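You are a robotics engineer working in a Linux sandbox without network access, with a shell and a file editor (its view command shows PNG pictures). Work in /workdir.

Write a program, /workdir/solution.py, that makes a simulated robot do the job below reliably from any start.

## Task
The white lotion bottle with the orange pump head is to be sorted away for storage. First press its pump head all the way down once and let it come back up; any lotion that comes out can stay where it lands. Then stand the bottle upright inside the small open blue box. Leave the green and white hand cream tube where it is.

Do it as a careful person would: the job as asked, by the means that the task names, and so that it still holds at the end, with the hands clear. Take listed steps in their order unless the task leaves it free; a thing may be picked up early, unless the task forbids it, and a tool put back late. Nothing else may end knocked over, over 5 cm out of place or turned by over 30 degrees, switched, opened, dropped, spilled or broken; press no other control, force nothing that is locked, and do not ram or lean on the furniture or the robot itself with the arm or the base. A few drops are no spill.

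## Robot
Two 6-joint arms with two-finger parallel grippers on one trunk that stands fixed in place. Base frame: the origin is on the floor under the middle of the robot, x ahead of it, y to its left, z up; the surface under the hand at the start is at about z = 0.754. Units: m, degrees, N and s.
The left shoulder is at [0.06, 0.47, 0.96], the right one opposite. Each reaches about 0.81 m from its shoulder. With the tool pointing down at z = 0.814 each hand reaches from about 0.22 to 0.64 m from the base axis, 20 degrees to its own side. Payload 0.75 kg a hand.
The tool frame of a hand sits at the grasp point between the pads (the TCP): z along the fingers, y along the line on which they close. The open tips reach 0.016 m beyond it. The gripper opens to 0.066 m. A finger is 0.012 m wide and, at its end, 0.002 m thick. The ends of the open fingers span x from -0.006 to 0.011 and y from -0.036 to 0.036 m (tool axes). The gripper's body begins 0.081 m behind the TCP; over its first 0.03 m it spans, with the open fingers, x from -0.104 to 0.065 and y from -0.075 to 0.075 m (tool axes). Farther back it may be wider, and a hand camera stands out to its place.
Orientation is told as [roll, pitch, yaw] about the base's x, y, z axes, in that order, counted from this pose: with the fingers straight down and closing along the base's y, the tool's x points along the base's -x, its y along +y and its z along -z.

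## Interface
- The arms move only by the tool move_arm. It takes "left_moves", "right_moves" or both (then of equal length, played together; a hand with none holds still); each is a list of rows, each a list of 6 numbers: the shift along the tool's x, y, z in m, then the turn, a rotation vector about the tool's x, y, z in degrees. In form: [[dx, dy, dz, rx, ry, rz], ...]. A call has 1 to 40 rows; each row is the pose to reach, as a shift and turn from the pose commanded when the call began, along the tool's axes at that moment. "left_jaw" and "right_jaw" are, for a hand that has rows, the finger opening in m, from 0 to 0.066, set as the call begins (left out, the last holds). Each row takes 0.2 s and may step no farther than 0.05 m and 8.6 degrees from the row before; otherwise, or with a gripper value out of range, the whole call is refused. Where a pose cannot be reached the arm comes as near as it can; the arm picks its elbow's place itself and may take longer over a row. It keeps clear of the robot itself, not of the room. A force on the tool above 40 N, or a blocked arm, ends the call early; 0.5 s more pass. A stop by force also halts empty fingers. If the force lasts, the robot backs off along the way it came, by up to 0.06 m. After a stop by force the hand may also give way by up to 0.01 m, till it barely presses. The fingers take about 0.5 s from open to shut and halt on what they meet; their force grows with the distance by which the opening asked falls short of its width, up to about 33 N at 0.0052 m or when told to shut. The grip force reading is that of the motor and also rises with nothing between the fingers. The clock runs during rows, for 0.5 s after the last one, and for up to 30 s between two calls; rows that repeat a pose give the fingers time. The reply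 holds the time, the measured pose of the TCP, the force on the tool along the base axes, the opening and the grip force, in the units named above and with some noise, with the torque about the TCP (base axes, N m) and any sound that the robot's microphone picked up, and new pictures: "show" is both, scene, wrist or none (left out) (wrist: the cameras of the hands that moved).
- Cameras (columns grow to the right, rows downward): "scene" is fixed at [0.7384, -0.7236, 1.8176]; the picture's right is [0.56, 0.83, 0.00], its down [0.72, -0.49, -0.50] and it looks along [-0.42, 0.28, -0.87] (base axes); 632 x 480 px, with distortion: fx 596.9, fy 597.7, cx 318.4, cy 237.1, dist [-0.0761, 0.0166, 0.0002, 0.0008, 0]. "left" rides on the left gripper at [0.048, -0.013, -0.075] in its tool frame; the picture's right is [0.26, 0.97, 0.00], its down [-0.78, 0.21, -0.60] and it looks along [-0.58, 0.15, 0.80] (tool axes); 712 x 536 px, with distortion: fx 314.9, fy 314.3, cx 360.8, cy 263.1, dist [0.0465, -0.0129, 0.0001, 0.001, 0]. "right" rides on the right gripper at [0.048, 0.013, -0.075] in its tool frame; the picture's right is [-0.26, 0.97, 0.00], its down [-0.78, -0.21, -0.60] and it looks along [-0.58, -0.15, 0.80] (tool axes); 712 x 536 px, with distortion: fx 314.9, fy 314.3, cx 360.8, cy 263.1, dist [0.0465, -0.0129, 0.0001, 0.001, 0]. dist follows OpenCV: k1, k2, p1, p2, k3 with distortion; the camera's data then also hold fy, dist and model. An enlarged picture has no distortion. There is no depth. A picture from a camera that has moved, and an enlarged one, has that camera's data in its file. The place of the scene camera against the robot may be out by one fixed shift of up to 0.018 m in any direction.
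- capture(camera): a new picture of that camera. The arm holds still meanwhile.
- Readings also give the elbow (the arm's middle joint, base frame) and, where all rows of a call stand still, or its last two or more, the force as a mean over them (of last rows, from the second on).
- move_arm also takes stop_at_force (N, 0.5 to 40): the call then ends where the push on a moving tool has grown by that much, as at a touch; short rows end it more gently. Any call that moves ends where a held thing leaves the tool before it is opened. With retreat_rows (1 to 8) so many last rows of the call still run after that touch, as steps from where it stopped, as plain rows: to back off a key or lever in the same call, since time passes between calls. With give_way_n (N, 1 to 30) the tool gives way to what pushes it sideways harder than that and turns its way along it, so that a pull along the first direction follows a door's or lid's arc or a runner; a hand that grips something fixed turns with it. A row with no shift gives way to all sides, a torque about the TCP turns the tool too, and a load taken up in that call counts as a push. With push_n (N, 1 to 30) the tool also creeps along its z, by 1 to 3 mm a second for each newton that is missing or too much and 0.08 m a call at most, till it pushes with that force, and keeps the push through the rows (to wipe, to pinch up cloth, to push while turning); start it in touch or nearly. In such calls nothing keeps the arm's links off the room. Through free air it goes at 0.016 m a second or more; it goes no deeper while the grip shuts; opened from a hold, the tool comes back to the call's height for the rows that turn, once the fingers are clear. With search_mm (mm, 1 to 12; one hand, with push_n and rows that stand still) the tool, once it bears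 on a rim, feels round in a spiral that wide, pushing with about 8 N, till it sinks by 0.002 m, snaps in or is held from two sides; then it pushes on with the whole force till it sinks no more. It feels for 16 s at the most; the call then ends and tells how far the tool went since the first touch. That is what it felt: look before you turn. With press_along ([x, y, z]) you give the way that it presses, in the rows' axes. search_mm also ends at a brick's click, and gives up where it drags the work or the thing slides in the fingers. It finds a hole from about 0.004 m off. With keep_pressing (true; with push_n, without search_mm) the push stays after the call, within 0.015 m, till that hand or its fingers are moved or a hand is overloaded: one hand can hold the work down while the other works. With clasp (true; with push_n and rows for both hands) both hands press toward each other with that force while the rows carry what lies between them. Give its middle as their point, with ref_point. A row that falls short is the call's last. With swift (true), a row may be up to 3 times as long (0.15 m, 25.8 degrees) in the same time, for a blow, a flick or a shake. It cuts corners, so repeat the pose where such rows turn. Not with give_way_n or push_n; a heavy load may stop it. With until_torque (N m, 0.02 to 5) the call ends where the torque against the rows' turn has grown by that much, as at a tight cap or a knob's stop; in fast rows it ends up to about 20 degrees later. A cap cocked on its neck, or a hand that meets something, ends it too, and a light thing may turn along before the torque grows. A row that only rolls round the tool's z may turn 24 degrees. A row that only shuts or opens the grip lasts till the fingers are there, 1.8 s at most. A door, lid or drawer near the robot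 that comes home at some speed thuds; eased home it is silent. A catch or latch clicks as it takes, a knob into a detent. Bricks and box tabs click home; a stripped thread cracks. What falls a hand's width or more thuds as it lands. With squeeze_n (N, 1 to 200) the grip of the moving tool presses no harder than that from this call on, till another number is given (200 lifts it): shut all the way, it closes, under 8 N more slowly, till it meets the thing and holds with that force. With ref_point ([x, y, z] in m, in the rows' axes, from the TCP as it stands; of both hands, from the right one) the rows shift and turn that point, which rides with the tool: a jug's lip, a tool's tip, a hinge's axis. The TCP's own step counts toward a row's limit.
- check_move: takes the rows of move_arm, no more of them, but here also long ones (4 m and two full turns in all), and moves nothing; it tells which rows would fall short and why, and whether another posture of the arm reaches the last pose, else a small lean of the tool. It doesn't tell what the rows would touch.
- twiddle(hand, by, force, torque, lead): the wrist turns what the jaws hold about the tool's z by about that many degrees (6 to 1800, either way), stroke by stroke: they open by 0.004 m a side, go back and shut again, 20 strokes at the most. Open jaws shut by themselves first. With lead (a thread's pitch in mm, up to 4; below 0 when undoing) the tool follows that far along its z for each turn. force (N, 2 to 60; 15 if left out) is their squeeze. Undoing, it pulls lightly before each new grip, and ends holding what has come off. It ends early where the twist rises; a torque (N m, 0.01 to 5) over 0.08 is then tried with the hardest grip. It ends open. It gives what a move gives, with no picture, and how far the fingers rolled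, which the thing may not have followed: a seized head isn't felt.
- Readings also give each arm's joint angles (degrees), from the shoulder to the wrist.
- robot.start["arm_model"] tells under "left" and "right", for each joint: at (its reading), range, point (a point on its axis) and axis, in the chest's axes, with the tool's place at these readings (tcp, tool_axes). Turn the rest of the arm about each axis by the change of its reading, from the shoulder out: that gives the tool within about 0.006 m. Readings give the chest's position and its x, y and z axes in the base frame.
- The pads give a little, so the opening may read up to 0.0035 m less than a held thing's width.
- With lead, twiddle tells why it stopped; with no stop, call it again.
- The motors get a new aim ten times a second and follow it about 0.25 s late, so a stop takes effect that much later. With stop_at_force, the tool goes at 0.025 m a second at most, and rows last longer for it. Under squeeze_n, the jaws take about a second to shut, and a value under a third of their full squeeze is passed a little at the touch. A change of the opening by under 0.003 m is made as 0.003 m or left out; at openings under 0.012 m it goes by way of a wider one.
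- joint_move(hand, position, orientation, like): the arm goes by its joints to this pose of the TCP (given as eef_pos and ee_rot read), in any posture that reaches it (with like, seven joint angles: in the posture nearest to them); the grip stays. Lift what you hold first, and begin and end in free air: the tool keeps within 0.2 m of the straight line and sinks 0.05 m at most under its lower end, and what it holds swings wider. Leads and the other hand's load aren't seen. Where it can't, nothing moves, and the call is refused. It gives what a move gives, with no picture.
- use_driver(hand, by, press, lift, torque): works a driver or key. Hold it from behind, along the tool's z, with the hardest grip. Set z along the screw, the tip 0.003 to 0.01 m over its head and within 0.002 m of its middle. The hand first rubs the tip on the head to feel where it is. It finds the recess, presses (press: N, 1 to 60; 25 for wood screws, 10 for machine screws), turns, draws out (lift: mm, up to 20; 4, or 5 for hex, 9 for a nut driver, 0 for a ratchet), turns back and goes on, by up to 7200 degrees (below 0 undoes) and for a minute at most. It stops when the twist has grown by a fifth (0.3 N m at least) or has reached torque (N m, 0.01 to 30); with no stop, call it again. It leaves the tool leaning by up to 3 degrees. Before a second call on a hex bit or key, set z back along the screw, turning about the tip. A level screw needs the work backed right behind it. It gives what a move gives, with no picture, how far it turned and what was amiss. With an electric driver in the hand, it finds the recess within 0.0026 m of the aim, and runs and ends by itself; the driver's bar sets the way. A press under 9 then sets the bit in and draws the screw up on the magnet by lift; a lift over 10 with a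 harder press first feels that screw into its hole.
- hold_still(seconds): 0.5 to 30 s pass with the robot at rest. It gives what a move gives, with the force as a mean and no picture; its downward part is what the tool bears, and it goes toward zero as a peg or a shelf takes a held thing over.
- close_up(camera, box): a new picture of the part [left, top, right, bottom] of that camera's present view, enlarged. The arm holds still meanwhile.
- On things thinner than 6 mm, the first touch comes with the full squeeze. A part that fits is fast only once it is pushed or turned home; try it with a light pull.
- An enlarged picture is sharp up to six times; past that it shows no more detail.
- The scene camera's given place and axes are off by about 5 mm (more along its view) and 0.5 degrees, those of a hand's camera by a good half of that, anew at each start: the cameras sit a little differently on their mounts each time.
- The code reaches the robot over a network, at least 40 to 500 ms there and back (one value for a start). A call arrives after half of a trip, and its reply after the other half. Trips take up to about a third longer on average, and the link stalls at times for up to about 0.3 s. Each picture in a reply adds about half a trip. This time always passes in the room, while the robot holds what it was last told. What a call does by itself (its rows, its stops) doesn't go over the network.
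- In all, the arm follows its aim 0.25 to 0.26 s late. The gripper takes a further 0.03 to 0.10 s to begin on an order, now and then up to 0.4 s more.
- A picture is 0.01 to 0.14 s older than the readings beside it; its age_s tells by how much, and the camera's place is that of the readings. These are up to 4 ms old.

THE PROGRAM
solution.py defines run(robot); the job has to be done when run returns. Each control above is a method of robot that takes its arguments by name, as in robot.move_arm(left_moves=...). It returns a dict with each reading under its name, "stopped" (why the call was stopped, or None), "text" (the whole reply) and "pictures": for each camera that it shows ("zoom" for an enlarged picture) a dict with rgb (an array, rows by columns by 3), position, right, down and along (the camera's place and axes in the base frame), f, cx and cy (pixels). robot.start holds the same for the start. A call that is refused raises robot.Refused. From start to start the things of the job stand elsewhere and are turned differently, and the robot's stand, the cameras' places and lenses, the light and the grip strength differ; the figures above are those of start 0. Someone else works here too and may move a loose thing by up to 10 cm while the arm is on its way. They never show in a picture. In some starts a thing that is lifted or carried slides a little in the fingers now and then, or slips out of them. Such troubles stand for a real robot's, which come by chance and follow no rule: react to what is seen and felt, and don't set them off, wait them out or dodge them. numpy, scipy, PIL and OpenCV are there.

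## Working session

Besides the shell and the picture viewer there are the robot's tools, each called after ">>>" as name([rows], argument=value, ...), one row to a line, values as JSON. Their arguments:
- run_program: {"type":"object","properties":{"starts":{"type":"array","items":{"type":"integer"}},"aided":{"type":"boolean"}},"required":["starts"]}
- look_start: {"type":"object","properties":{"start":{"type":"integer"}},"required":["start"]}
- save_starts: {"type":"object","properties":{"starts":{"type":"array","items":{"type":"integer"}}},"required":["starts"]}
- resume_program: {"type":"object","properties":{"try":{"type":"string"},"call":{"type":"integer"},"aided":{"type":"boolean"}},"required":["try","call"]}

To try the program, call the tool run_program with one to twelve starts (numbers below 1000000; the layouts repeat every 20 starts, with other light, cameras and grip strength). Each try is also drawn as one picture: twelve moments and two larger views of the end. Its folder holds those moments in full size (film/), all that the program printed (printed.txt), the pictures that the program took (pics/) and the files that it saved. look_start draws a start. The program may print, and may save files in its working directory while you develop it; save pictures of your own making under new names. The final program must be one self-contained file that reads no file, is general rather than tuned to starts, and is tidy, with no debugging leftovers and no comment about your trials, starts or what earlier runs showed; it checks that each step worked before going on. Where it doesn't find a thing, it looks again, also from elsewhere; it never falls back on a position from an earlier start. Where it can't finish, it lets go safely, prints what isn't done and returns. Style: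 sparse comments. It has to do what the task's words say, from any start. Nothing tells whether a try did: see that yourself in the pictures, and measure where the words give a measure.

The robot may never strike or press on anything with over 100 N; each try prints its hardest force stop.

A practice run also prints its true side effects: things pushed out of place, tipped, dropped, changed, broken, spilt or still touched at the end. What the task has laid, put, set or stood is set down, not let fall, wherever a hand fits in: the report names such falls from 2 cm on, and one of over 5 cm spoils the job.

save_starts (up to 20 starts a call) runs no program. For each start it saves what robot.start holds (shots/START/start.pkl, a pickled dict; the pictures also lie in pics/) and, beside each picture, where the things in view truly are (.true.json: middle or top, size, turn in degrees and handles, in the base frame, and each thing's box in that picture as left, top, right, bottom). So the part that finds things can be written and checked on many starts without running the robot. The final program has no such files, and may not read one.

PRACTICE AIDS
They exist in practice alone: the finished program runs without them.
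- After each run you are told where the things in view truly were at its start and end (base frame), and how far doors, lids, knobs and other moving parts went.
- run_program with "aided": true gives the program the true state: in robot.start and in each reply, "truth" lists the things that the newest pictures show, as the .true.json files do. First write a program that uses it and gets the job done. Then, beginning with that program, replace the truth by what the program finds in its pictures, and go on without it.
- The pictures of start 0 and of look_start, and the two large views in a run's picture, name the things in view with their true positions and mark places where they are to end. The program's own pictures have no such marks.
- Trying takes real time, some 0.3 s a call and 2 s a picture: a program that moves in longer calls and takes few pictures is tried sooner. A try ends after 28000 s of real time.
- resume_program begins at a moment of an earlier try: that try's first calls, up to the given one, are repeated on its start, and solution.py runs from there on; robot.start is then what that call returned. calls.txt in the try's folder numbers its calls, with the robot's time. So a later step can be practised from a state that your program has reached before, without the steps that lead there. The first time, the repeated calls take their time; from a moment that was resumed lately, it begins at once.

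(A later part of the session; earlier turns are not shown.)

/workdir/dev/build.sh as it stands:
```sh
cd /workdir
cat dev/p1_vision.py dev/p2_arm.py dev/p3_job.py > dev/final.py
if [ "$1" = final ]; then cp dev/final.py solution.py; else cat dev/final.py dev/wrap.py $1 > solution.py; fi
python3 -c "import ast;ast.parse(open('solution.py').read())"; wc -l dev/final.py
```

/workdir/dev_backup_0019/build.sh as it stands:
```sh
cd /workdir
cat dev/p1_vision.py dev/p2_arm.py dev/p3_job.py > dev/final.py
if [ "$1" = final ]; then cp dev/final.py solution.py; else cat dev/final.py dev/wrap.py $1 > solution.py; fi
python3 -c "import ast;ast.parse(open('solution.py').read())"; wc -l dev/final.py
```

```bash
cd /workdir && cat dev/tr.sh; grep -n "slipped" runs/020_start63/trace.txt | head; n=$(grep -n "slipped" runs/020_start63/trace.txt | head -1 | cut -d: -f1); sed -n "$((n-32)),$((n+24))p" runs/020_start63/trace.txt | cut -c1-260; grep -h -A1 "await" runs/020*/trace.txt | head
```

```text
# usage: tr.sh run from to
awk -v a=$2 -v b=$3 '{ if (match($0,/^  #[0-9]+/)) n=substr($0,4,RLENGTH-3)+0; if (n>=a && n<=b) print }' /workdir/runs/$1/trace.txt | grep -v "^check_grip\|^inspect\|  grip \|pump q0.[6-9]\|= inspect\|= check_grip" | sed "s/stopped in row \([0-9]*\) ([a-z]* hand): the/STOP\1/; s/on the tool passed its l[a-z]*//; s/\['foot-box/fb/; s/'\]//; s/ sunk -*0.0$//; s/  */ /g" | cut -c1-170
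120:!! check_grip Setback('the bottle slipped out of the fingers')
121:!! bring Setback('the bottle slipped out of the fingers')
122:!! carry Setback('the bottle slipped out of the fingers')
123:!! store_bottle Setback('the bottle slipped out of the fingers')
126:!! check_grip Setback('the bottle slipped out of the fingers')
128:!! check_grip Setback('the bottle slipped out of the fingers')
  #65 59.4 l 2 [398.3  99.7 930.7] [  0.6 -48.2 -66.2] F [-9.3 10.4  0.9] w 0.0658 0.0 j66,20   | [415.   89.  919.2] lean 0.0 sunk -0.0
inspect left 
  #66 pump q0.88 [409.1  81.7 917.8] lean 0.6 sunk -0.0 err [-5.9 -7.3 -1.4]
  = inspect collar err [-5.9 -7.1 -1.6] foot err [-5.9 -7.1 -1.6] 
  #67 60.8 l 3 [407.1  86.3 920.3] [  0.7 -49.2 -66. ] F [-9.4 11.1  2.8] w 0.0658 0.0 j72,19   | [415.   89.  919.2] lean 0.0 sunk -0.0
inspect left 
  #68 pump q0.84 [410.5  81.5 918.7] lean 0.6 sunk 0.0 err [-4.5 -7.5 -0.6]
  = inspect collar err [-4.6 -7.5 -0.6] foot err [-4.6 -7.5 -0.6] 
  #69 62.6 l 4 [407.6  86.  920.7] [  0.4 -49.2 -65.5] F [-9.6 10.1  4.1] w 0.0323 30.9 j72,19  ['foot-box [-162.    78.    -3.3]'] | [415.   88.  919.7] lean 0.0 sunk -0.0
check_grip
  #70 pump q0.69 [409.8  80.8 919. ] lean 0.1 sunk 0.0 err [-5.2 -7.2 -0.7]
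  = check_grip collar err [-5.2 -7.2 -0.7] foot err [-5.3 -7.4 -0.7] 
  grip [-2.  -0.4  5.8] [-43.7  -0.2 -37. ]
carry left tilt 50 heads [-66.5 -41.5] cost 1.2 
  #71 64.5 l 6 [405.1  87.5 925.6] [ -1.  -46.3 -64.6] F [  1.8  -0.4 -13. ] w 0.0323 31.2 j58,21  ['foot-box [-168.8   80.7    3.8]'] | [411.9  87.7 926.7] lean 1.7 sunk -0.0
check_grip
  #72 pump q0.70 [406.8  82.3 923.7] lean 2.3 sunk 0.0 err [-5.2 -5.4 -3.1]
  = check_grip collar err [-5.2 -5.4 -3.1] foot err [-6.5 -4.4 -3. ] 
  grip [-1.9 -0.3  5.7] [-43.2  -0.2 -37.7]
bring  
  #73 65.9 l 3 [407.6  85.5 941.6] [  0.5 -48.3 -66.2] F [  2.3  -1.3 -13.1] w 0.0323 31.0 j59,21  ['foot-box [-160.1   74.9   19.8]'] | [415.3  85.6 942.7] lean 0.6 sunk -0.0
check_grip
  #74 pump q0.68 [409.6  80.6 939.5] lean 0.1 sunk 0.0 err [-5.7 -4.9 -3.2]
  = check_grip collar err [-5.7 -4.9 -3.2] foot err [-7.4 -4.5 -3.2] 
  grip [-1.9 -0.3  5.6] [-43.1  -0.1 -37.8]
locate_box 
  #75 pump q0.67 [414.1  90.  937.7] lean 0.3 sunk -0.0 err [-1.2  4.5 -5. ]
  #76 box q0.82 [570.3   5.6 753.6] from [ 80.1  38.8 157.1] err [-6.7 -4.4] relerr [0.7 0.1]
  = locate_box collar err [-5.7 -4.9 -3.2] foot err [-7.4 -4.5 -3.2] FUSED [0.7 0.1]
bring   
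  #77 68.9 l 6 [457.   66.9 968.6] [  1.6 -51.  -59. ] F [-4.3  4.2 -0.1] w 0.0 24.4 j43,18 stopped in row 6 (left hand): the held thing left the tool; the comman ['foot-box [-117.4   53.9    2.4]'] | [482.6  36.4 921.5] lean 12.5 sunk 0.3
check_grip
!! check_grip Setback('the bottle slipped out of the fingers')
!! bring Setback('the bottle slipped out of the fingers')
!! carry Setback('the bottle slipped out of the fingers')
!! store_bottle Setback('the bottle slipped out of the fingers')
put_back
check_grip
!! check_grip Setback('the bottle slipped out of the fingers')
check_grip
!! check_grip Setback('the bottle slipped out of the fingers')
release
  #78 70.5 l 5 [450.1  78.  973.1] [  1.4 -50.4 -59. ] F [ 12.8 -11.5  -5. ] w 0.0 24.6 j42,19   | [455.8  56.7 920.2] lean 2.5 sunk -0.0
  #79 71.5 l 2 [448.9  79.4 978.1] [  1.2 -50.7 -59. ] F [ 9.8 -9.9 -4.6] w 0.0 23.9 j43,20   | [458.   64.  919.2] lean 0.0 sunk -0.0
  #80 73.2 l 6 [ 430.1  110.9 1010.4] [  1.3 -51.  -59.1] F [ 12.4 -10.7  -1.9] w 0.0 24.2 j40,23   | [458.   64.  919.2] lean 0.0 sunk -0.0
  #81 75.0 l 4 [ 429.5  112.4 1009.1] [  1.3 -50.9 -58.9] F [ 9.  -6.7 -3.4] w 0.0658 0.1 j40,23   | [458.   64.  919.2] lean 0.0 sunk -0.0
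find_bottle
  #83 pump q0.96 [453.   60.5 918.5] lean 0.7 sunk -0.0 err [-5.  -3.5 -0.8]
store_bottle
locate_box 
  #84 pump q0.96 [452.8  60.3 918.2] lean 0.7 sunk -0.0 err [-5.2 -3.7 -1.1]
  #85 box q0.82 [570.3   5.6 753.6] from [ 80.1  38.9 157.1] err [-6.7 -4.4] relerr [-1.7 -0.9]
  = locate_box collar err [-5.  -3.5 -0.8] foot err [-5.  -3.5 -0.8] FUSED [-1.7 -0.9]
stand_by right 
  #87 77.6 r 2 [ 278.6 -267.5 1112.2] [  0.2 -32.2  42.6] F [ -4.4  -7.4 -11.7] w 0.066 0.1 j0,64   | [458.   64.  919.2] lean 0.0 sunk -0.0
take left tilt 55 heads [-66.2 -42.3] cost 1.1
  #88 79.0 l 4 [ 408.5  161.8 1007.9] [  0.8 -55.  -65.6] F [12.3 -9.3 -1.2] w 0.0658 0.0 j67,30   | [458.   64.  919.2] lean 0.0 sunk -0.0
```

View /workdir/runs/020_start63/film.png

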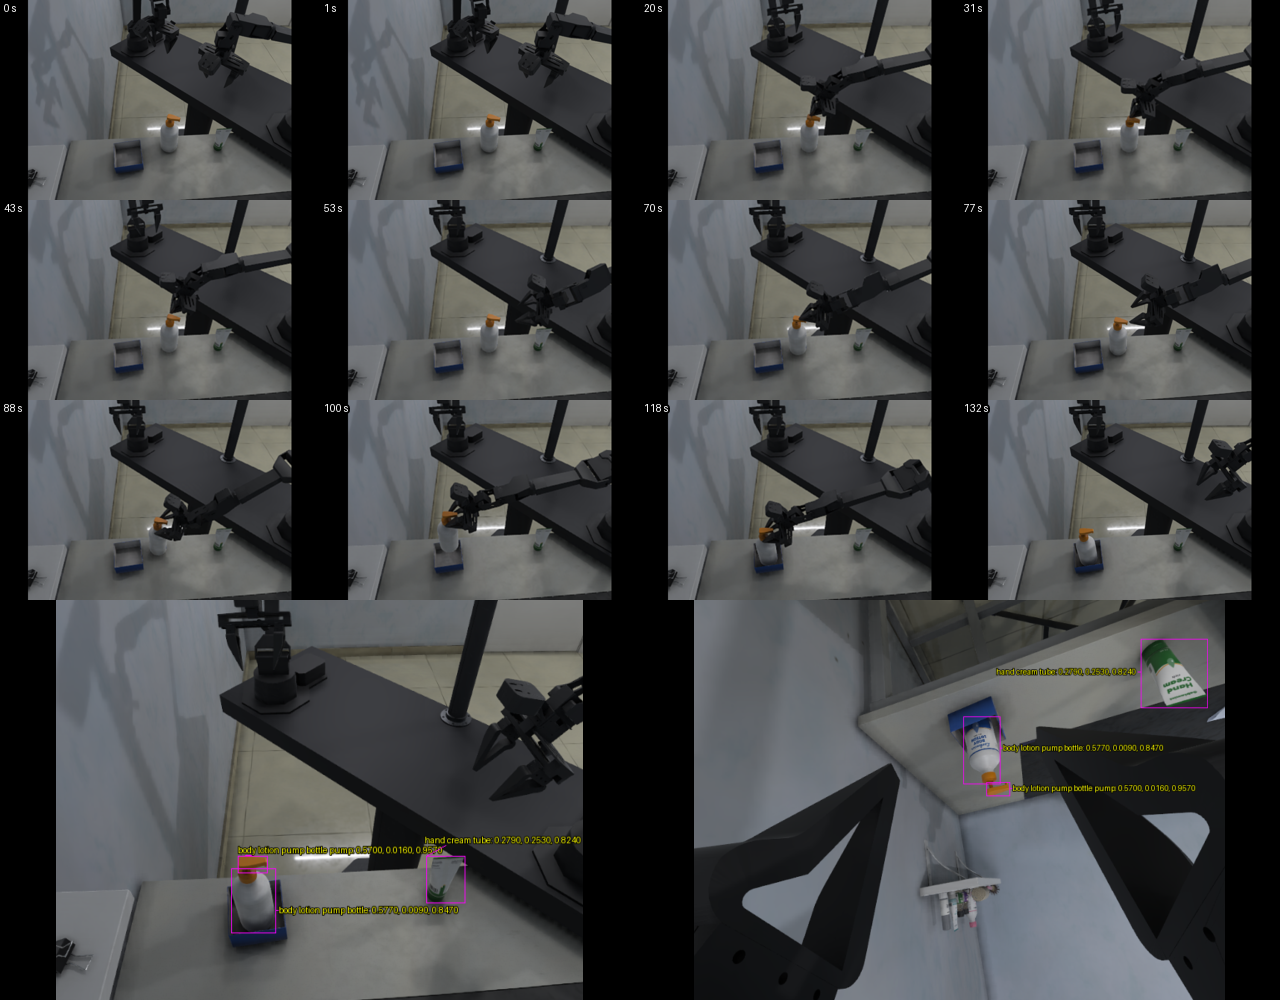

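```bash
cd /workdir && sh dev/build.sh final && python3 - <<'EOF'
import ast,re,collections
s=open('solution.py').read()
t=ast.parse(s)
words=collections.Counter(re.findall(r'[A-Za-z_][A-Za-z_0-9]*',s))
for n in ast.walk(t):
    names=[]
    if isinstance(n,(ast.FunctionDef,ast.ClassDef)): names=[n.name]
    if isinstance(n,ast.Name) and isinstance(n.ctx,ast.Store): names=[n.id]
    if isinstance(n,ast.alias): names=[n.asname or n.name]
    if isinstance(n,ast.Attribute) and isinstance(n.ctx,ast.Store): names=[n.attr]
    for x in names:
        if words[x]<2: print('unused',x,n.lineno)
for f in ast.walk(t):
    if isinstance(f,ast.FunctionDef):
        loads={n.id for n in ast.walk(f) if isinstance(n,ast.Name) and isinstance(n.ctx,ast.Load)}
        st={n.id for n in ast.walk(f) if isinstance(n,ast.Name) and isinstance(n.ctx,ast.Store)}|{a.arg for a in f.args.args}
        if st-loads-{'_'}: print(f.name,st-loads-{'_'})
print(max(map(len,s.split('\n'))), 'truth' in s, 'open(' in s)
print([l for l in s.split('\n') if '#' in l])
EOF
for r in runs/020_*; do awk '/^ease_off/{f=1} f&&/^store_bottle/{print last; exit} /pump q/{last=$0}' $r/trace.txt | cut -c1-70; done
```

```text
1203 dev/final.py
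unused run 1193
ease_off {'self'}
120 False False
['# The bottle, in heights above its foot.', "# A finger's outline in tool axes, y counted from its pad: inner edge, tip, outer ridge.", "# Convex parts about the collar's middle, with the nozzle along x.", "# Easy distances from shoulder to wrist; beyond them the joints' friction reads as a large force.", '    # Looking', '    # Moving', '    # Pressing', '    # Carrying', '                # Bearing down on the head would work the pump.']
  #55 pump q0.97 [509.7  53.5 911.6] lean 0.0 sunk 0.1 err [-0.3 -0.5 
  #48 pump q0.97 [358.8  55.6 907.4] lean 0.3 sunk 0.6 err [-0.2  7.6 
  #55 pump q0.97 [448.7 144.2 908.7] lean 0.3 sunk 0.8 err [-0.3  7.2 
  #51 pump q0.95 [416.1  94.3 916. ] lean 0.5 sunk -0.6 err [ 1.1  5.3
  #48 pump q0.96 [ 465.7 -759.3  930.4] lean 0.1 sunk 0.1 err [-3.3 -1
  #47 pump q0.98 [433.1  79.4 920.2] lean 0.4 sunk 0.5 err [-0.9 -1.6 
  #54 pump q0.98 [395.8 115.5 916.6] lean 0.1 sunk -0.1 err [ 0.8  0.5
  #44 pump q0.96 [431.  144.9 909.7] lean 0.1 sunk -0.1 err [-1.  -1.1
  #60 pump q0.94 [ 589.7 -464.9  925.2] lean 0.2 sunk 0.5 err [ 0.7 -2
  #51 pump q0.96 [183.  869.6 931.6] lean 0.4 sunk -0.5 err [-5.   2.6
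```

>>> run_program(starts=[100,101,102,103,104,105,106,107,108,109])

```text
start 100: the program ran to its end; ended at 143 s after 126 calls; force stops 0; side effects: none; picture: runs/021_start100/film.png
truly, at the start (base frame, m): body lotion pump bottle pump middle [0.515, 0.062, 0.941], slid to -0.0 (shut 0.0, open 0.013); body lotion pump bottle middle [0.51, 0.054, 0.831], turned -124.0 degrees; card box top [0.567, -0.213, 0.747], turned -141.0 degrees; hand cream tube middle [0.32, 0.185, 0.813], turned -47.0 degrees
truly, at the end (base frame, m): body lotion pump bottle pump middle [0.575, -0.208, 0.945], slid to -0.0 (shut 0.0, open 0.013); body lotion pump bottle middle [0.571, -0.217, 0.835], turned -117.0 degrees; card box top [0.567, -0.213, 0.747], turned -141.0 degrees; hand cream tube middle [0.32, 0.185, 0.813], turned -47.0 degrees
truly, parts that move: body lotion pump bottle pump slides from 0 (shut) to 13 (open) mm: -0 at the start, -0 to 13 on the way, -0 at the end; binder clip jaw turns from 0 (shut) to 40 (open) degrees: -0 at the start, -0 to -0 on the way, -0 at the end

start 101: the program ran to its end; ended at 131 s after 129 calls; force stops 0; side effects: none; picture: runs/021_start101/film.png
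truly, at the start (base frame, m): body lotion pump bottle pump middle [0.365, 0.04, 0.945], slid to -0.0 (shut 0.0, open 0.013); body lotion pump bottle middle [0.359, 0.048, 0.835], turned 128.0 degrees; card box top [0.549, 0.0, 0.75], turned -25.0 degrees; hand cream tube middle [0.305, 0.154, 0.816], turned -51.0 degrees; gift box middle [0.549, 0.0, 0.772], turned -25.0 degrees
truly, at the end (base frame, m): body lotion pump bottle pump middle [0.559, -0.004, 0.949], slid to -0.0 (shut 0.0, open 0.013); body lotion pump bottle middle [0.549, 0.0, 0.839], turned 158.0 degrees; card box top [0.549, 0.0, 0.751], turned -25.0 degrees; hand cream tube middle [0.305, 0.154, 0.816], turned -51.0 degrees
truly, parts that move: body lotion pump bottle pump slides from 0 (shut) to 13 (open) mm: -0 at the start, -0 to 13 on the way, -0 at the end; binder clip jaw turns from 0 (shut) to 40 (open) degrees: -0 at the start, -0 to -0 on the way, -0 at the end

start 102: the program ran to its end; ended at 106 s after 117 calls; force stops 0; side effects: none; picture: runs/021_start102/film.png
truly, at the start (base frame, m): body lotion pump bottle pump middle [0.454, -0.772, 0.958], slid to -0.0 (shut 0.0, open 0.013); body lotion pump bottle middle [0.461, -0.766, 0.848], turned 44.0 degrees; card box top [0.193, -0.865, 0.763], turned -167.0 degrees; hand cream tube middle [0.579, -0.627, 0.829], turned -141.0 degrees
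truly, at the end (base frame, m): body lotion pump bottle pump middle [0.185, -0.87, 0.962], slid to -0.0 (shut 0.0, open 0.013); body lotion pump bottle middle [0.194, -0.865, 0.852], turned 30.0 degrees; gift box middle [0.193, -0.865, 0.785], turned -167.0 degrees
truly, parts that move: body lotion pump bottle pump slides from 0 (shut) to 13 (open) mm: -0 at the start, -0 to 13 on the way, -0 at the end; binder clip jaw turns from 0 (shut) to 40 (open) degrees: -0 at the start, -0 to -0 on the way, -0 at the end

start 103: the program ran to its end; ended at 129 s after 121 calls; force stops 0; side effects: none; picture: runs/021_start103/film.png
truly, at the start (base frame, m): body lotion pump bottle pump middle [0.411, 0.098, 0.944], slid to -0.0 (shut 0.0, open 0.013); body lotion pump bottle middle [0.415, 0.089, 0.834], turned -65.0 degrees; card box top [0.577, 0.01, 0.749], turned -128.0 degrees; clear tape middle [0.268, 0.721, 0.754]; white plastic pouch middle [0.221, 0.768, 0.752]
truly, at the end (base frame, m): body lotion pump bottle pump middle [0.572, 0.017, 0.948], slid to -0.0 (shut 0.0, open 0.013); body lotion pump bottle middle [0.578, 0.009, 0.838], turned -48.0 degrees; hand cream tube middle [0.279, 0.253, 0.815], turned -44.0 degrees
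truly, parts that move: body lotion pump bottle pump slides from 0 (shut) to 13 (open) mm: -0 at the start, -0 to 13 on the way, -0 at the end; binder clip jaw turns from 0 (shut) to 40 (open) degrees: -0 at the start, -0 to -0 on the way, -0 at the end

start 104: the program ran to its end; ended at 131 s after 129 calls; force stops 0; side effects: none; picture: runs/021_start104/film.png
truly, at the start (base frame, m): body lotion pump bottle pump middle [0.469, 0.179, 0.952], slid to -0.0 (shut 0.0, open 0.013); body lotion pump bottle middle [0.478, 0.183, 0.842], turned 24.0 degrees; card box top [0.486, -0.056, 0.758], turned -102.0 degrees; hand cream tube middle [0.321, 0.26, 0.824], turned -44.0 degrees
truly, at the end (base frame, m): body lotion pump bottle pump middle [0.474, -0.065, 0.956], slid to -0.0 (shut 0.0, open 0.013); body lotion pump bottle middle [0.483, -0.06, 0.846], turned 28.0 degrees; hand cream tube middle [0.321, 0.26, 0.824], turned -44.0 degrees
truly, parts that move: body lotion pump bottle pump slides from 0 (shut) to 13 (open) mm: -0 at the start, -0 to 13 on the way, -0 at the end

start 105: the program ran to its end; ended at 119 s after 134 calls; force stops 0; side effects: none; picture: runs/021_start105/film.png
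truly, at the start (base frame, m): body lotion pump bottle pump middle [0.435, 0.071, 0.953], slid to -0.0 (shut 0.0, open 0.013); body lotion pump bottle middle [0.434, 0.081, 0.843], turned 97.0 degrees; card box top [0.576, -0.206, 0.758], turned -141.0 degrees; hand cream tube middle [0.283, 0.06, 0.824], turned -47.0 degrees; gift box middle [0.576, -0.206, 0.78], turned -141.0 degrees
truly, at the end (base frame, m): body lotion pump bottle pump middle [0.577, -0.217, 0.957], slid to -0.0 (shut 0.0, open 0.013); body lotion pump bottle middle [0.579, -0.208, 0.847], turned 78.0 degrees; card box top [0.576, -0.206, 0.758], turned -141.0 degrees; hand cream tube middle [0.283, 0.06, 0.824], turned -47.0 degrees
truly, parts that move: body lotion pump bottle pump slides from 0 (shut) to 13 (open) mm: -0 at the start, -0 to 13 on the way, -0 at the end; binder clip jaw turns from 0 (shut) to 40 (open) degrees: -0 at the start, -0 to -0 on the way, -0 at the end

start 106: the program ran to its end; ended at 113 s after 125 calls; force stops 0; side effects: none; picture: runs/021_start106/film.png
truly, at the start (base frame, m): body lotion pump bottle pump middle [0.387, 0.109, 0.942], slid to -0.0 (shut 0.0, open 0.013); body lotion pump bottle middle [0.395, 0.115, 0.832], turned 40.0 degrees; card box top [0.495, -0.061, 0.747], turned -11.0 degrees; hand cream tube middle [0.27, 0.118, 0.813], turned -45.0 degrees; gift box middle [0.495, -0.061, 0.769], turned -11.0 degrees
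truly, at the end (base frame, m): body lotion pump bottle pump middle [0.489, -0.071, 0.946], slid to -0.0 (shut 0.0, open 0.013); body lotion pump bottle middle [0.495, -0.063, 0.836], turned 49.0 degrees; hand cream tube middle [0.27, 0.118, 0.813], turned -45.0 degrees
truly, parts that move: body lotion pump bottle pump slides from 0 (shut) to 13 (open) mm: -0 at the start, -0 to 13 on the way, -0 at the end

start 107: the program ran to its end; ended at 183 s after 163 calls; force stops 0; side effects: none; picture: runs/021_start107/film.png
truly, at the start (base frame, m): body lotion pump bottle pump middle [0.432, 0.136, 0.943], slid to -0.0 (shut 0.0, open 0.013); body lotion pump bottle middle [0.432, 0.146, 0.833], turned 90.0 degrees; card box top [0.63, -0.065, 0.749], turned -162.0 degrees; hand cream tube middle [0.412, 0.291, 0.815], turned -44.0 degrees
truly, at the end (base frame, m): body lotion pump bottle pump middle [0.625, -0.071, 0.947], slid to -0.0 (shut 0.0, open 0.013); body lotion pump bottle middle [0.629, -0.062, 0.837], turned 64.0 degrees; card box top [0.63, -0.065, 0.749], turned -162.0 degrees; hand cream tube middle [0.412, 0.291, 0.815], turned -44.0 degrees
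truly, parts that move: body lotion pump bottle pump slides from 0 (shut) to 13 (open) mm: -0 at the start, -0 to 13 on the way, -0 at the end; binder clip jaw turns from 0 (shut) to 40 (open) degrees: -0 at the start, -0 to -0 on the way, -0 at the end

start 108: the program ran to its end; ended at 112 s after 117 calls; force stops 0; side effects: none; picture: runs/021_start108/film.png
truly, at the start (base frame, m): body lotion pump bottle pump middle [0.228, 0.201, 0.952], slid to -0.0 (shut 0.0, open 0.013); body lotion pump bottle middle [0.23, 0.191, 0.842], turned -79.0 degrees; card box top [0.503, 0.041, 0.758], turned 173.0 degrees; hand cream tube middle [0.198, 0.325, 0.824], turned -43.0 degrees
truly, at the end (base frame, m): body lotion pump bottle pump middle [0.496, 0.047, 0.956], slid to -0.0 (shut 0.0, open 0.013); body lotion pump bottle middle [0.503, 0.04, 0.846], turned -45.0 degrees; card box top [0.503, 0.041, 0.758], turned 173.0 degrees; hand cream tube middle [0.198, 0.325, 0.824], turned -43.0 degrees
truly, parts that move: body lotion pump bottle pump slides from 0 (shut) to 13 (open) mm: -0 at the start, -0 to 13 on the way, -0 at the end; binder clip jaw turns from 0 (shut) to 40 (open) degrees: -0 at the start, -0 to -0 on the way, -0 at the end

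start 109: the program ran to its end; ended at 111 s after 130 calls; force stops 0; side effects: none; picture: runs/021_start109/film.png
truly, at the start (base frame, m): body lotion pump bottle pump middle [0.446, 0.204, 0.953], slid to -0.0 (shut 0.0, open 0.013); body lotion pump bottle middle [0.456, 0.204, 0.843], turned 5.0 degrees; card box top [0.463, -0.057, 0.758], turned 87.0 degrees; hand cream tube middle [0.311, 0.217, 0.824], turned -46.0 degrees; gift box middle [0.463, -0.057, 0.78], turned 87.0 degrees
truly, at the end (base frame, m): body lotion pump bottle pump middle [0.457, -0.053, 0.957], slid to -0.0 (shut 0.0, open 0.013); body lotion pump bottle middle [0.466, -0.059, 0.847], turned -34.0 degrees; card box top [0.463, -0.057, 0.758], turned 87.0 degrees; hand cream tube middle [0.311, 0.217, 0.824], turned -46.0 degrees
truly, parts that move: body lotion pump bottle pump slides from 0 (shut) to 13 (open) mm: -0 at the start, -0 to 13 on the way, -0 at the end; binder clip jaw turns from 0 (shut) to 40 (open) degrees: -0 at the start, -0 to -0 on the way, -0 at the end
```

View /workdir/runs/021_start102/film.png

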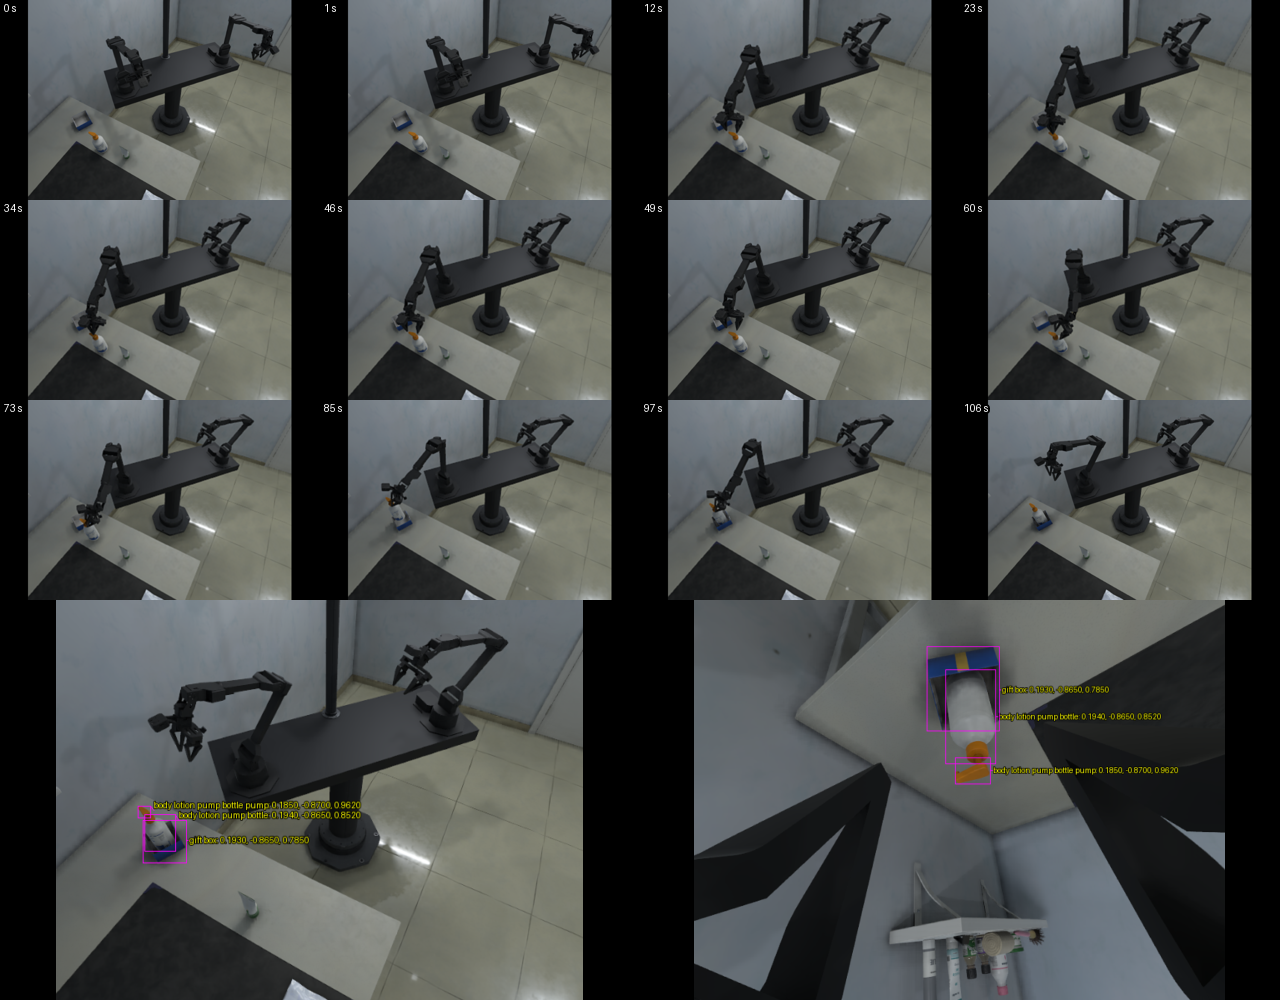

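>>> run_program(starts=[110,111,112,113,114,115,116,117,118,119,1234,5678])

```text
start 110: the program ran to its end; ended at 107 s after 101 calls; force stops 0; side effects: none; picture: runs/022_start110/film.png
truly, at the start (base frame, m): body lotion pump bottle pump middle [0.446, -0.014, 0.954], slid to -0.0 (shut 0.0, open 0.013); body lotion pump bottle middle [0.441, -0.005, 0.844], turned 122.0 degrees; card box top [0.566, -0.087, 0.759], turned -49.0 degrees; hand cream tube middle [0.275, 0.088, 0.825], turned -51.0 degrees
truly, at the end (base frame, m): body lotion pump bottle pump middle [0.572, -0.093, 0.958], slid to -0.0 (shut 0.0, open 0.013); body lotion pump bottle middle [0.568, -0.084, 0.848], turned 118.0 degrees; card box top [0.566, -0.087, 0.759], turned -49.0 degrees; hand cream tube middle [0.275, 0.088, 0.825], turned -51.0 degrees
truly, parts that move: body lotion pump bottle pump slides from 0 (shut) to 13 (open) mm: -0 at the start, -0 to 10.7 on the way, -0 at the end; binder clip jaw turns from 0 (shut) to 40 (open) degrees: -0 at the start, -0 to -0 on the way, -0 at the end

start 111: the program ran to its end; ended at 194 s after 174 calls; force stops 0; side effects: none; picture: runs/022_start111/film.png
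truly, at the start (base frame, m): body lotion pump bottle pump middle [0.535, 0.089, 0.939], slid to -0.0 (shut 0.0, open 0.013); body lotion pump bottle middle [0.534, 0.079, 0.829], turned -93.0 degrees; card box top [0.587, -0.143, 0.745], turned 22.0 degrees; white plastic pouch middle [0.241, 0.6, 0.747]; clear tape middle [0.285, 0.55, 0.75]; hand cream tube middle [0.402, 0.128, 0.811], turned -48.0 degrees
truly, at the end (base frame, m): body lotion pump bottle pump middle [0.587, -0.131, 0.943], slid to -0.0 (shut 0.0, open 0.013); body lotion pump bottle middle [0.586, -0.141, 0.833], turned -94.0 degrees; card box top [0.587, -0.143, 0.745], turned 22.0 degrees; hand cream tube middle [0.402, 0.128, 0.811], turned -48.0 degrees
truly, parts that move: body lotion pump bottle pump slides from 0 (shut) to 13 (open) mm: -0 at the start, -0 to 13 on the way, -0 at the end; binder clip jaw turns from 0 (shut) to 40 (open) degrees: -0 at the start, -0 to -0 on the way, -0 at the end

start 112: the program ran to its end; ended at 150 s after 175 calls; force stops 0; side effects: none; picture: runs/022_start112/film.png
truly, at the start (base frame, m): body lotion pump bottle pump middle [0.436, 0.23, 0.949], slid to -0.0 (shut 0.0, open 0.013); body lotion pump bottle middle [0.426, 0.232, 0.839], turned 169.0 degrees; card box top [0.468, -0.115, 0.755], turned -44.0 degrees; hand cream tube middle [0.283, 0.289, 0.821], turned -50.0 degrees; gift box middle [0.468, -0.115, 0.777], turned -44.0 degrees; clear tape middle [0.308, 0.564, 0.76]
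truly, at the end (base frame, m): body lotion pump bottle pump middle [0.48, -0.122, 0.953], slid to -0.0 (shut 0.0, open 0.013); body lotion pump bottle middle [0.473, -0.115, 0.843], turned 133.0 degrees; card box top [0.468, -0.115, 0.755], turned -44.0 degrees; hand cream tube middle [0.283, 0.289, 0.821], turned -50.0 degrees
truly, parts that move: body lotion pump bottle pump slides from 0 (shut) to 13 (open) mm: -0 at the start, -0 to 13 on the way, -0 at the end; binder clip jaw turns from 0 (shut) to 40 (open) degrees: -0 at the start, -0 to -0 on the way, -0 at the end

start 113: the program ran to its end; ended at 117 s after 126 calls; force stops 0; side effects: none; picture: runs/022_start113/film.png
truly, at the start (base frame, m): body lotion pump bottle pump middle [0.491, 0.103, 0.945], slid to -0.0 (shut 0.0, open 0.013); body lotion pump bottle middle [0.501, 0.101, 0.835], turned -12.0 degrees; card box top [0.483, -0.072, 0.75], turned -64.0 degrees; white plastic pouch middle [0.224, 0.656, 0.753]; clear tape middle [0.271, 0.608, 0.755]; hand cream tube middle [0.296, 0.156, 0.816], turned -45.0 degrees; gift box middle [0.483, -0.072, 0.772], turned -64.0 degrees
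truly, at the end (base frame, m): body lotion pump bottle pump middle [0.479, -0.063, 0.949], slid to -0.0 (shut 0.0, open 0.013); body lotion pump bottle middle [0.484, -0.071, 0.839], turned -58.0 degrees; card box top [0.483, -0.072, 0.75], turned -64.0 degrees; hand cream tube middle [0.296, 0.156, 0.816], turned -45.0 degrees
truly, parts that move: body lotion pump bottle pump slides from 0 (shut) to 13 (open) mm: -0 at the start, -0 to 13 on the way, -0 at the end; binder clip jaw turns from 0 (shut) to 40 (open) degrees: -0 at the start, -0 to -0 on the way, -0 at the end

start 114: the program ran to its end; ended at 167 s after 174 calls; force stops 0; side effects: none; picture: runs/022_start114/film.png
truly, at the start (base frame, m): body lotion pump bottle pump middle [0.561, 0.219, 0.943], slid to -0.0 (shut 0.0, open 0.013); body lotion pump bottle middle [0.567, 0.211, 0.833], turned -56.0 degrees; card box top [0.591, -0.112, 0.748], turned 101.0 degrees; white plastic pouch middle [0.256, 0.602, 0.75]; clear tape middle [0.299, 0.551, 0.753]
truly, at the end (base frame, m): body lotion pump bottle pump middle [0.587, -0.105, 0.947], slid to -0.0 (shut 0.0, open 0.013); body lotion pump bottle middle [0.593, -0.113, 0.837], turned -54.0 degrees; card box top [0.591, -0.113, 0.748], turned 101.0 degrees; hand cream tube middle [0.455, 0.241, 0.814], turned -49.0 degrees
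truly, parts that move: body lotion pump bottle pump slides from 0 (shut) to 13 (open) mm: -0 at the start, -0 to 13 on the way, -0 at the end; binder clip jaw turns from 0 (shut) to 40 (open) degrees: -0 at the start, -0 to -0 on the way, -0 at the end

start 115: the program ran to its end; ended at 131 s after 120 calls; force stops 0; side effects: none; picture: runs/022_start115/film.png
truly, at the start (base frame, m): body lotion pump bottle pump middle [0.41, 0.101, 0.942], slid to -0.0 (shut 0.0, open 0.013); body lotion pump bottle middle [0.412, 0.111, 0.832], turned 80.0 degrees; card box top [0.549, -0.147, 0.747], turned 70.0 degrees; hand cream tube middle [0.274, 0.081, 0.813], turned -44.0 degrees; white plastic pouch middle [0.229, 0.616, 0.75]; clear tape middle [0.276, 0.569, 0.752]; gift box middle [0.549, -0.147, 0.769], turned 70.0 degrees; upper organiser drawer middle [0.661, 0.706, 0.811], slid to 0.0 (shut 0.0, open 0.13)
truly, at the end (base frame, m): body lotion pump bottle pump middle [0.545, -0.152, 0.946], slid to -0.0 (shut 0.0, open 0.013); body lotion pump bottle middle [0.547, -0.142, 0.836], turned 75.0 degrees; card box top [0.549, -0.147, 0.747], turned 70.0 degrees; hand cream tube middle [0.274, 0.081, 0.813], turned -44.0 degrees
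truly, parts that move: body lotion pump bottle pump slides from 0 (shut) to 13 (open) mm: -0 at the start, -0 to 13 on the way, -0 at the end; upper organiser drawer slides from 0 (shut) to 130 (open) mm: 0 at the start, 0 to 0 on the way, 0 at the end; binder clip jaw turns from 0 (shut) to 40 (open) degrees: -0 at the start, -0 to -0 on the way, -0 at the end

start 116: the program ran to its end; ended at 132 s after 123 calls; force stops 0; side effects: none; picture: runs/022_start116/film.png
truly, at the start (base frame, m): body lotion pump bottle pump middle [0.466, -0.014, 0.953], slid to -0.0 (shut 0.0, open 0.013); body lotion pump bottle middle [0.475, -0.013, 0.843], turned 10.0 degrees; card box top [0.621, -0.194, 0.759], turned 102.0 degrees; hand cream tube middle [0.314, 0.111, 0.825], turned -45.0 degrees
truly, at the end (base frame, m): body lotion pump bottle pump middle [0.613, -0.195, 0.957], slid to -0.0 (shut 0.0, open 0.013); body lotion pump bottle middle [0.622, -0.195, 0.847], turned -2.0 degrees; card box top [0.621, -0.194, 0.759], turned 103.0 degrees; hand cream tube middle [0.314, 0.111, 0.825], turned -45.0 degrees
truly, parts that move: body lotion pump bottle pump slides from 0 (shut) to 13 (open) mm: -0 at the start, -0 to 13 on the way, -0 at the end; binder clip jaw turns from 0 (shut) to 40 (open) degrees: -0 at the start, -0 to -0 on the way, -0 at the end

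start 117: the program ran to its end; ended at 186 s after 169 calls; force stops 0; side effects: none; picture: runs/022_start117/film.png
truly, at the start (base frame, m): body lotion pump bottle pump middle [0.426, 0.274, 0.944], slid to -0.0 (shut 0.0, open 0.013); body lotion pump bottle middle [0.416, 0.272, 0.835], turned -170.0 degrees; card box top [0.399, 0.102, 0.75], turned -118.0 degrees; hand cream tube middle [0.232, 0.336, 0.816], turned -44.0 degrees
truly, at the end (base frame, m): body lotion pump bottle pump middle [0.408, 0.096, 0.948], slid to -0.0 (shut 0.0, open 0.013); body lotion pump bottle middle [0.398, 0.099, 0.839], turned 161.0 degrees; card box top [0.399, 0.102, 0.75], turned -118.0 degrees; hand cream tube middle [0.232, 0.336, 0.816], turned -44.0 degrees; gift box middle [0.399, 0.102, 0.772], turned -118.0 degrees
truly, parts that move: body lotion pump bottle pump slides from 0 (shut) to 13 (open) mm: -0 at the start, -0 to 13 on the way, -0 at the end
Trying again: the bottle slipped out of the fingers
Trying again: the bottle slipped out of the fingers

start 118: the program ran to its end; ended at 152 s after 171 calls; force stops 0; side effects: none; picture: runs/022_start118/film.png
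truly, at the start (base frame, m): body lotion pump bottle pump middle [0.424, 0.174, 0.942], slid to -0.0 (shut 0.0, open 0.013); body lotion pump bottle middle [0.43, 0.181, 0.832], turned 50.0 degrees; card box top [0.609, -0.038, 0.748], turned 139.0 degrees; hand cream tube middle [0.428, 0.312, 0.814], turned -46.0 degrees
truly, at the end (base frame, m): body lotion pump bottle pump middle [0.602, -0.045, 0.946], slid to -0.0 (shut 0.0, open 0.013); body lotion pump bottle middle [0.61, -0.04, 0.836], turned 34.0 degrees; card box top [0.609, -0.038, 0.748], turned 139.0 degrees; hand cream tube middle [0.428, 0.312, 0.814], turned -46.0 degrees
truly, parts that move: body lotion pump bottle pump slides from 0 (shut) to 13 (open) mm: -0 at the start, -0 to 13 on the way, -0 at the end; binder clip jaw turns from 0 (shut) to 40 (open) degrees: -0 at the start, -0 to -0 on the way, -0 at the end

start 119: the program ran to its end; ended at 149 s after 104 calls; force stops 0; side effects: none; picture: runs/022_start119/film.png
truly, at the start (base frame, m): body lotion pump bottle pump middle [0.389, -0.761, 0.957], slid to -0.0 (shut 0.0, open 0.013); body lotion pump bottle middle [0.392, -0.77, 0.847], turned -71.0 degrees; card box top [0.28, -1.045, 0.762], turned 56.0 degrees
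truly, at the end (base frame, m): body lotion pump bottle pump middle [0.383, -0.813, 0.957], slid to -0.0 (shut 0.0, open 0.013); body lotion pump bottle middle [0.386, -0.822, 0.847], turned -75.0 degrees; card box top [0.28, -1.045, 0.762], turned 56.0 degrees
truly, parts that move: body lotion pump bottle pump slides from 0 (shut) to 13 (open) mm: -0 at the start, -0 to 13 on the way, -0 at the end; binder clip jaw turns from 0 (shut) to 40 (open) degrees: -0 at the start, -0 to -0 on the way, -0 at the end
Trying again: the bottle has slid in the fingers
Stopping: no upright bottle is to be seen
Not done: the bottle doesn't stand in the blue box.

start 1234: the program ran to its end; ended at 293 s after 291 calls; force stops 8, the hardest at 40 N; side effects: none; picture: runs/022_start1234/film.png
truly, at the start (base frame, m): body lotion pump bottle pump middle [0.561, 0.219, 0.944], slid to -0.0 (shut 0.0, open 0.013); body lotion pump bottle middle [0.567, 0.211, 0.834], turned -56.0 degrees; card box top [0.591, -0.112, 0.75], turned 101.0 degrees; white plastic pouch middle [0.256, 0.602, 0.752]; clear tape middle [0.299, 0.551, 0.755]
truly, at the end (base frame, m): body lotion pump bottle pump middle [0.586, -0.099, 0.948], slid to -0.0 (shut 0.0, open 0.013); body lotion pump bottle middle [0.591, -0.107, 0.838], turned -55.0 degrees; card box top [0.591, -0.112, 0.75], turned 101.0 degrees; hand cream tube middle [0.455, 0.241, 0.816], turned -49.0 degrees
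truly, parts that move: body lotion pump bottle pump slides from 0 (shut) to 13 (open) mm: -0 at the start, -0 to 13 on the way, -0 at the end; binder clip jaw turns from 0 (shut) to 40 (open) degrees: -0 at the start, -0 to -0 on the way, -0 at the end
Trying again: the bottle doesn't go into the box

start 5678: the program ran to its end; ended at 150 s after 167 calls; force stops 0; side effects: none; picture: runs/022_start5678/film.png
truly, at the start (base frame, m): body lotion pump bottle pump middle [0.424, 0.174, 0.951], slid to -0.0 (shut 0.0, open 0.013); body lotion pump bottle middle [0.43, 0.181, 0.841], turned 50.0 degrees; card box top [0.609, -0.038, 0.757], turned 139.0 degrees; hand cream tube middle [0.428, 0.312, 0.823], turned -46.0 degrees
truly, at the end (base frame, m): body lotion pump bottle pump middle [0.602, -0.043, 0.955], slid to -0.0 (shut 0.0, open 0.013); body lotion pump bottle middle [0.611, -0.038, 0.845], turned 33.0 degrees; card box top [0.609, -0.038, 0.757], turned 139.0 degrees; hand cream tube middle [0.428, 0.312, 0.823], turned -46.0 degrees
truly, parts that move: body lotion pump bottle pump slides from 0 (shut) to 13 (open) mm: -0 at the start, -0 to 13 on the way, -0 at the end; binder clip jaw turns from 0 (shut) to 40 (open) degrees: -0 at the start, -0 to -0 on the way, -0 at the end
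```

```bash
cd /workdir && cp solution.py dev/good_v1.py && sh dev/build.sh
```

```text
1203 dev/final.py
```

>>> run_program(starts=[110,119,117,1234], aided=true)

```text
start 110: the program ran to its end; ended at 116 s after 110 calls; force stops 0; side effects: none; picture: runs/023_start110/film.png
truly, at the start (base frame, m): body lotion pump bottle pump middle [0.446, -0.014, 0.954], slid to -0.0 (shut 0.0, open 0.013); body lotion pump bottle middle [0.441, -0.005, 0.844], turned 122.0 degrees; card box top [0.566, -0.087, 0.759], turned -49.0 degrees; hand cream tube middle [0.275, 0.088, 0.825], turned -51.0 degrees
truly, at the end (base frame, m): body lotion pump bottle pump middle [0.569, -0.094, 0.958], slid to -0.0 (shut 0.0, open 0.013); body lotion pump bottle middle [0.564, -0.086, 0.848], turned 118.0 degrees; card box top [0.566, -0.087, 0.759], turned -49.0 degrees; hand cream tube middle [0.275, 0.088, 0.825], turned -51.0 degrees
truly, parts that move: body lotion pump bottle pump slides from 0 (shut) to 13 (open) mm: -0 at the start, -0 to 13 on the way, -0 at the end; binder clip jaw turns from 0 (shut) to 40 (open) degrees: -0 at the start, -0 to -0 on the way, -0 at the end
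maxF 28 cpu 8 presses 1 presslean 1.1 lean 1.6 later sunk 0.0 rim [1.9 0.9] final [-2.   1.   0.2]

start 119: the program ran to its end; ended at 170 s after 126 calls; force stops 0; side effects: none; picture: runs/023_start119/film.png
truly, at the start (base frame, m): body lotion pump bottle pump middle [0.389, -0.761, 0.957], slid to -0.0 (shut 0.0, open 0.013); body lotion pump bottle middle [0.392, -0.77, 0.847], turned -71.0 degrees; card box top [0.28, -1.045, 0.762], turned 56.0 degrees
truly, at the end (base frame, m): body lotion pump bottle pump middle [0.281, -1.039, 0.961], slid to -0.0 (shut 0.0, open 0.013); body lotion pump bottle middle [0.281, -1.049, 0.851], turned -89.0 degrees; card box top [0.28, -1.045, 0.762], turned 56.0 degrees
truly, parts that move: body lotion pump bottle pump slides from 0 (shut) to 13 (open) mm: -0 at the start, -0 to 13 on the way, -0 at the end; binder clip jaw turns from 0 (shut) to 40 (open) degrees: -0 at the start, -0 to -0 on the way, -0 at the end
maxF 30 cpu 10 presses 1 presslean 1.3 lean 2.9 later sunk 0.0 rim [-3.  -4.9] final [ 1.  -4.   0.2]

start 117: the program ran to its end; ended at 127 s after 115 calls; force stops 0; side effects: none; picture: runs/023_start117/film.png
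truly, at the start (base frame, m): body lotion pump bottle pump middle [0.426, 0.274, 0.944], slid to -0.0 (shut 0.0, open 0.013); body lotion pump bottle middle [0.416, 0.272, 0.835], turned -170.0 degrees; card box top [0.399, 0.102, 0.75], turned -118.0 degrees; hand cream tube middle [0.232, 0.336, 0.816], turned -44.0 degrees
truly, at the end (base frame, m): body lotion pump bottle pump middle [0.409, 0.099, 0.948], slid to -0.0 (shut 0.0, open 0.013); body lotion pump bottle middle [0.399, 0.1, 0.839], turned 175.0 degrees; card box top [0.399, 0.102, 0.75], turned -118.0 degrees; hand cream tube middle [0.232, 0.336, 0.816], turned -44.0 degrees; gift box middle [0.399, 0.102, 0.772], turned -118.0 degrees; clear tape middle [0.253, 0.586, 0.755]
truly, parts that move: body lotion pump bottle pump slides from 0 (shut) to 13 (open) mm: -0 at the start, -0 to 13 on the way, -0 at the end
maxF 33 cpu 10 presses 1 presslean 1.1 lean 3.0 later sunk 0.0 rim [3.  1.1] final [ 0.  -2.   0.2]

start 1234: the program ran to its end; ended at 316 s after 310 calls; force stops 8, the hardest at 40 N; side effects: none; picture: runs/023_start1234/film.png
truly, at the start (base frame, m): body lotion pump bottle pump middle [0.561, 0.219, 0.944], slid to -0.0 (shut 0.0, open 0.013); body lotion pump bottle middle [0.567, 0.211, 0.834], turned -56.0 degrees; card box top [0.591, -0.112, 0.75], turned 101.0 degrees; white plastic pouch middle [0.256, 0.602, 0.752]; clear tape middle [0.299, 0.551, 0.755]
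truly, at the end (base frame, m): body lotion pump bottle pump middle [0.592, -0.103, 0.948], slid to -0.0 (shut 0.0, open 0.013); body lotion pump bottle middle [0.593, -0.113, 0.838], turned -84.0 degrees; card box top [0.591, -0.112, 0.75], turned 101.0 degrees; hand cream tube middle [0.455, 0.241, 0.816], turned -49.0 degrees
truly, parts that move: body lotion pump bottle pump slides from 0 (shut) to 13 (open) mm: -0 at the start, -0 to 13 on the way, -0 at the end; binder clip jaw turns from 0 (shut) to 40 (open) degrees: -0 at the start, -0 to -0 on the way, -0 at the end
Trying again: the bottle doesn't go into the box
maxF 31 cpu 26 presses 1 presslean 1.2 lean 6.0 later sunk 0.0 rim [-1.9  1. ] final [ 2.  -1.  -0.3]
```

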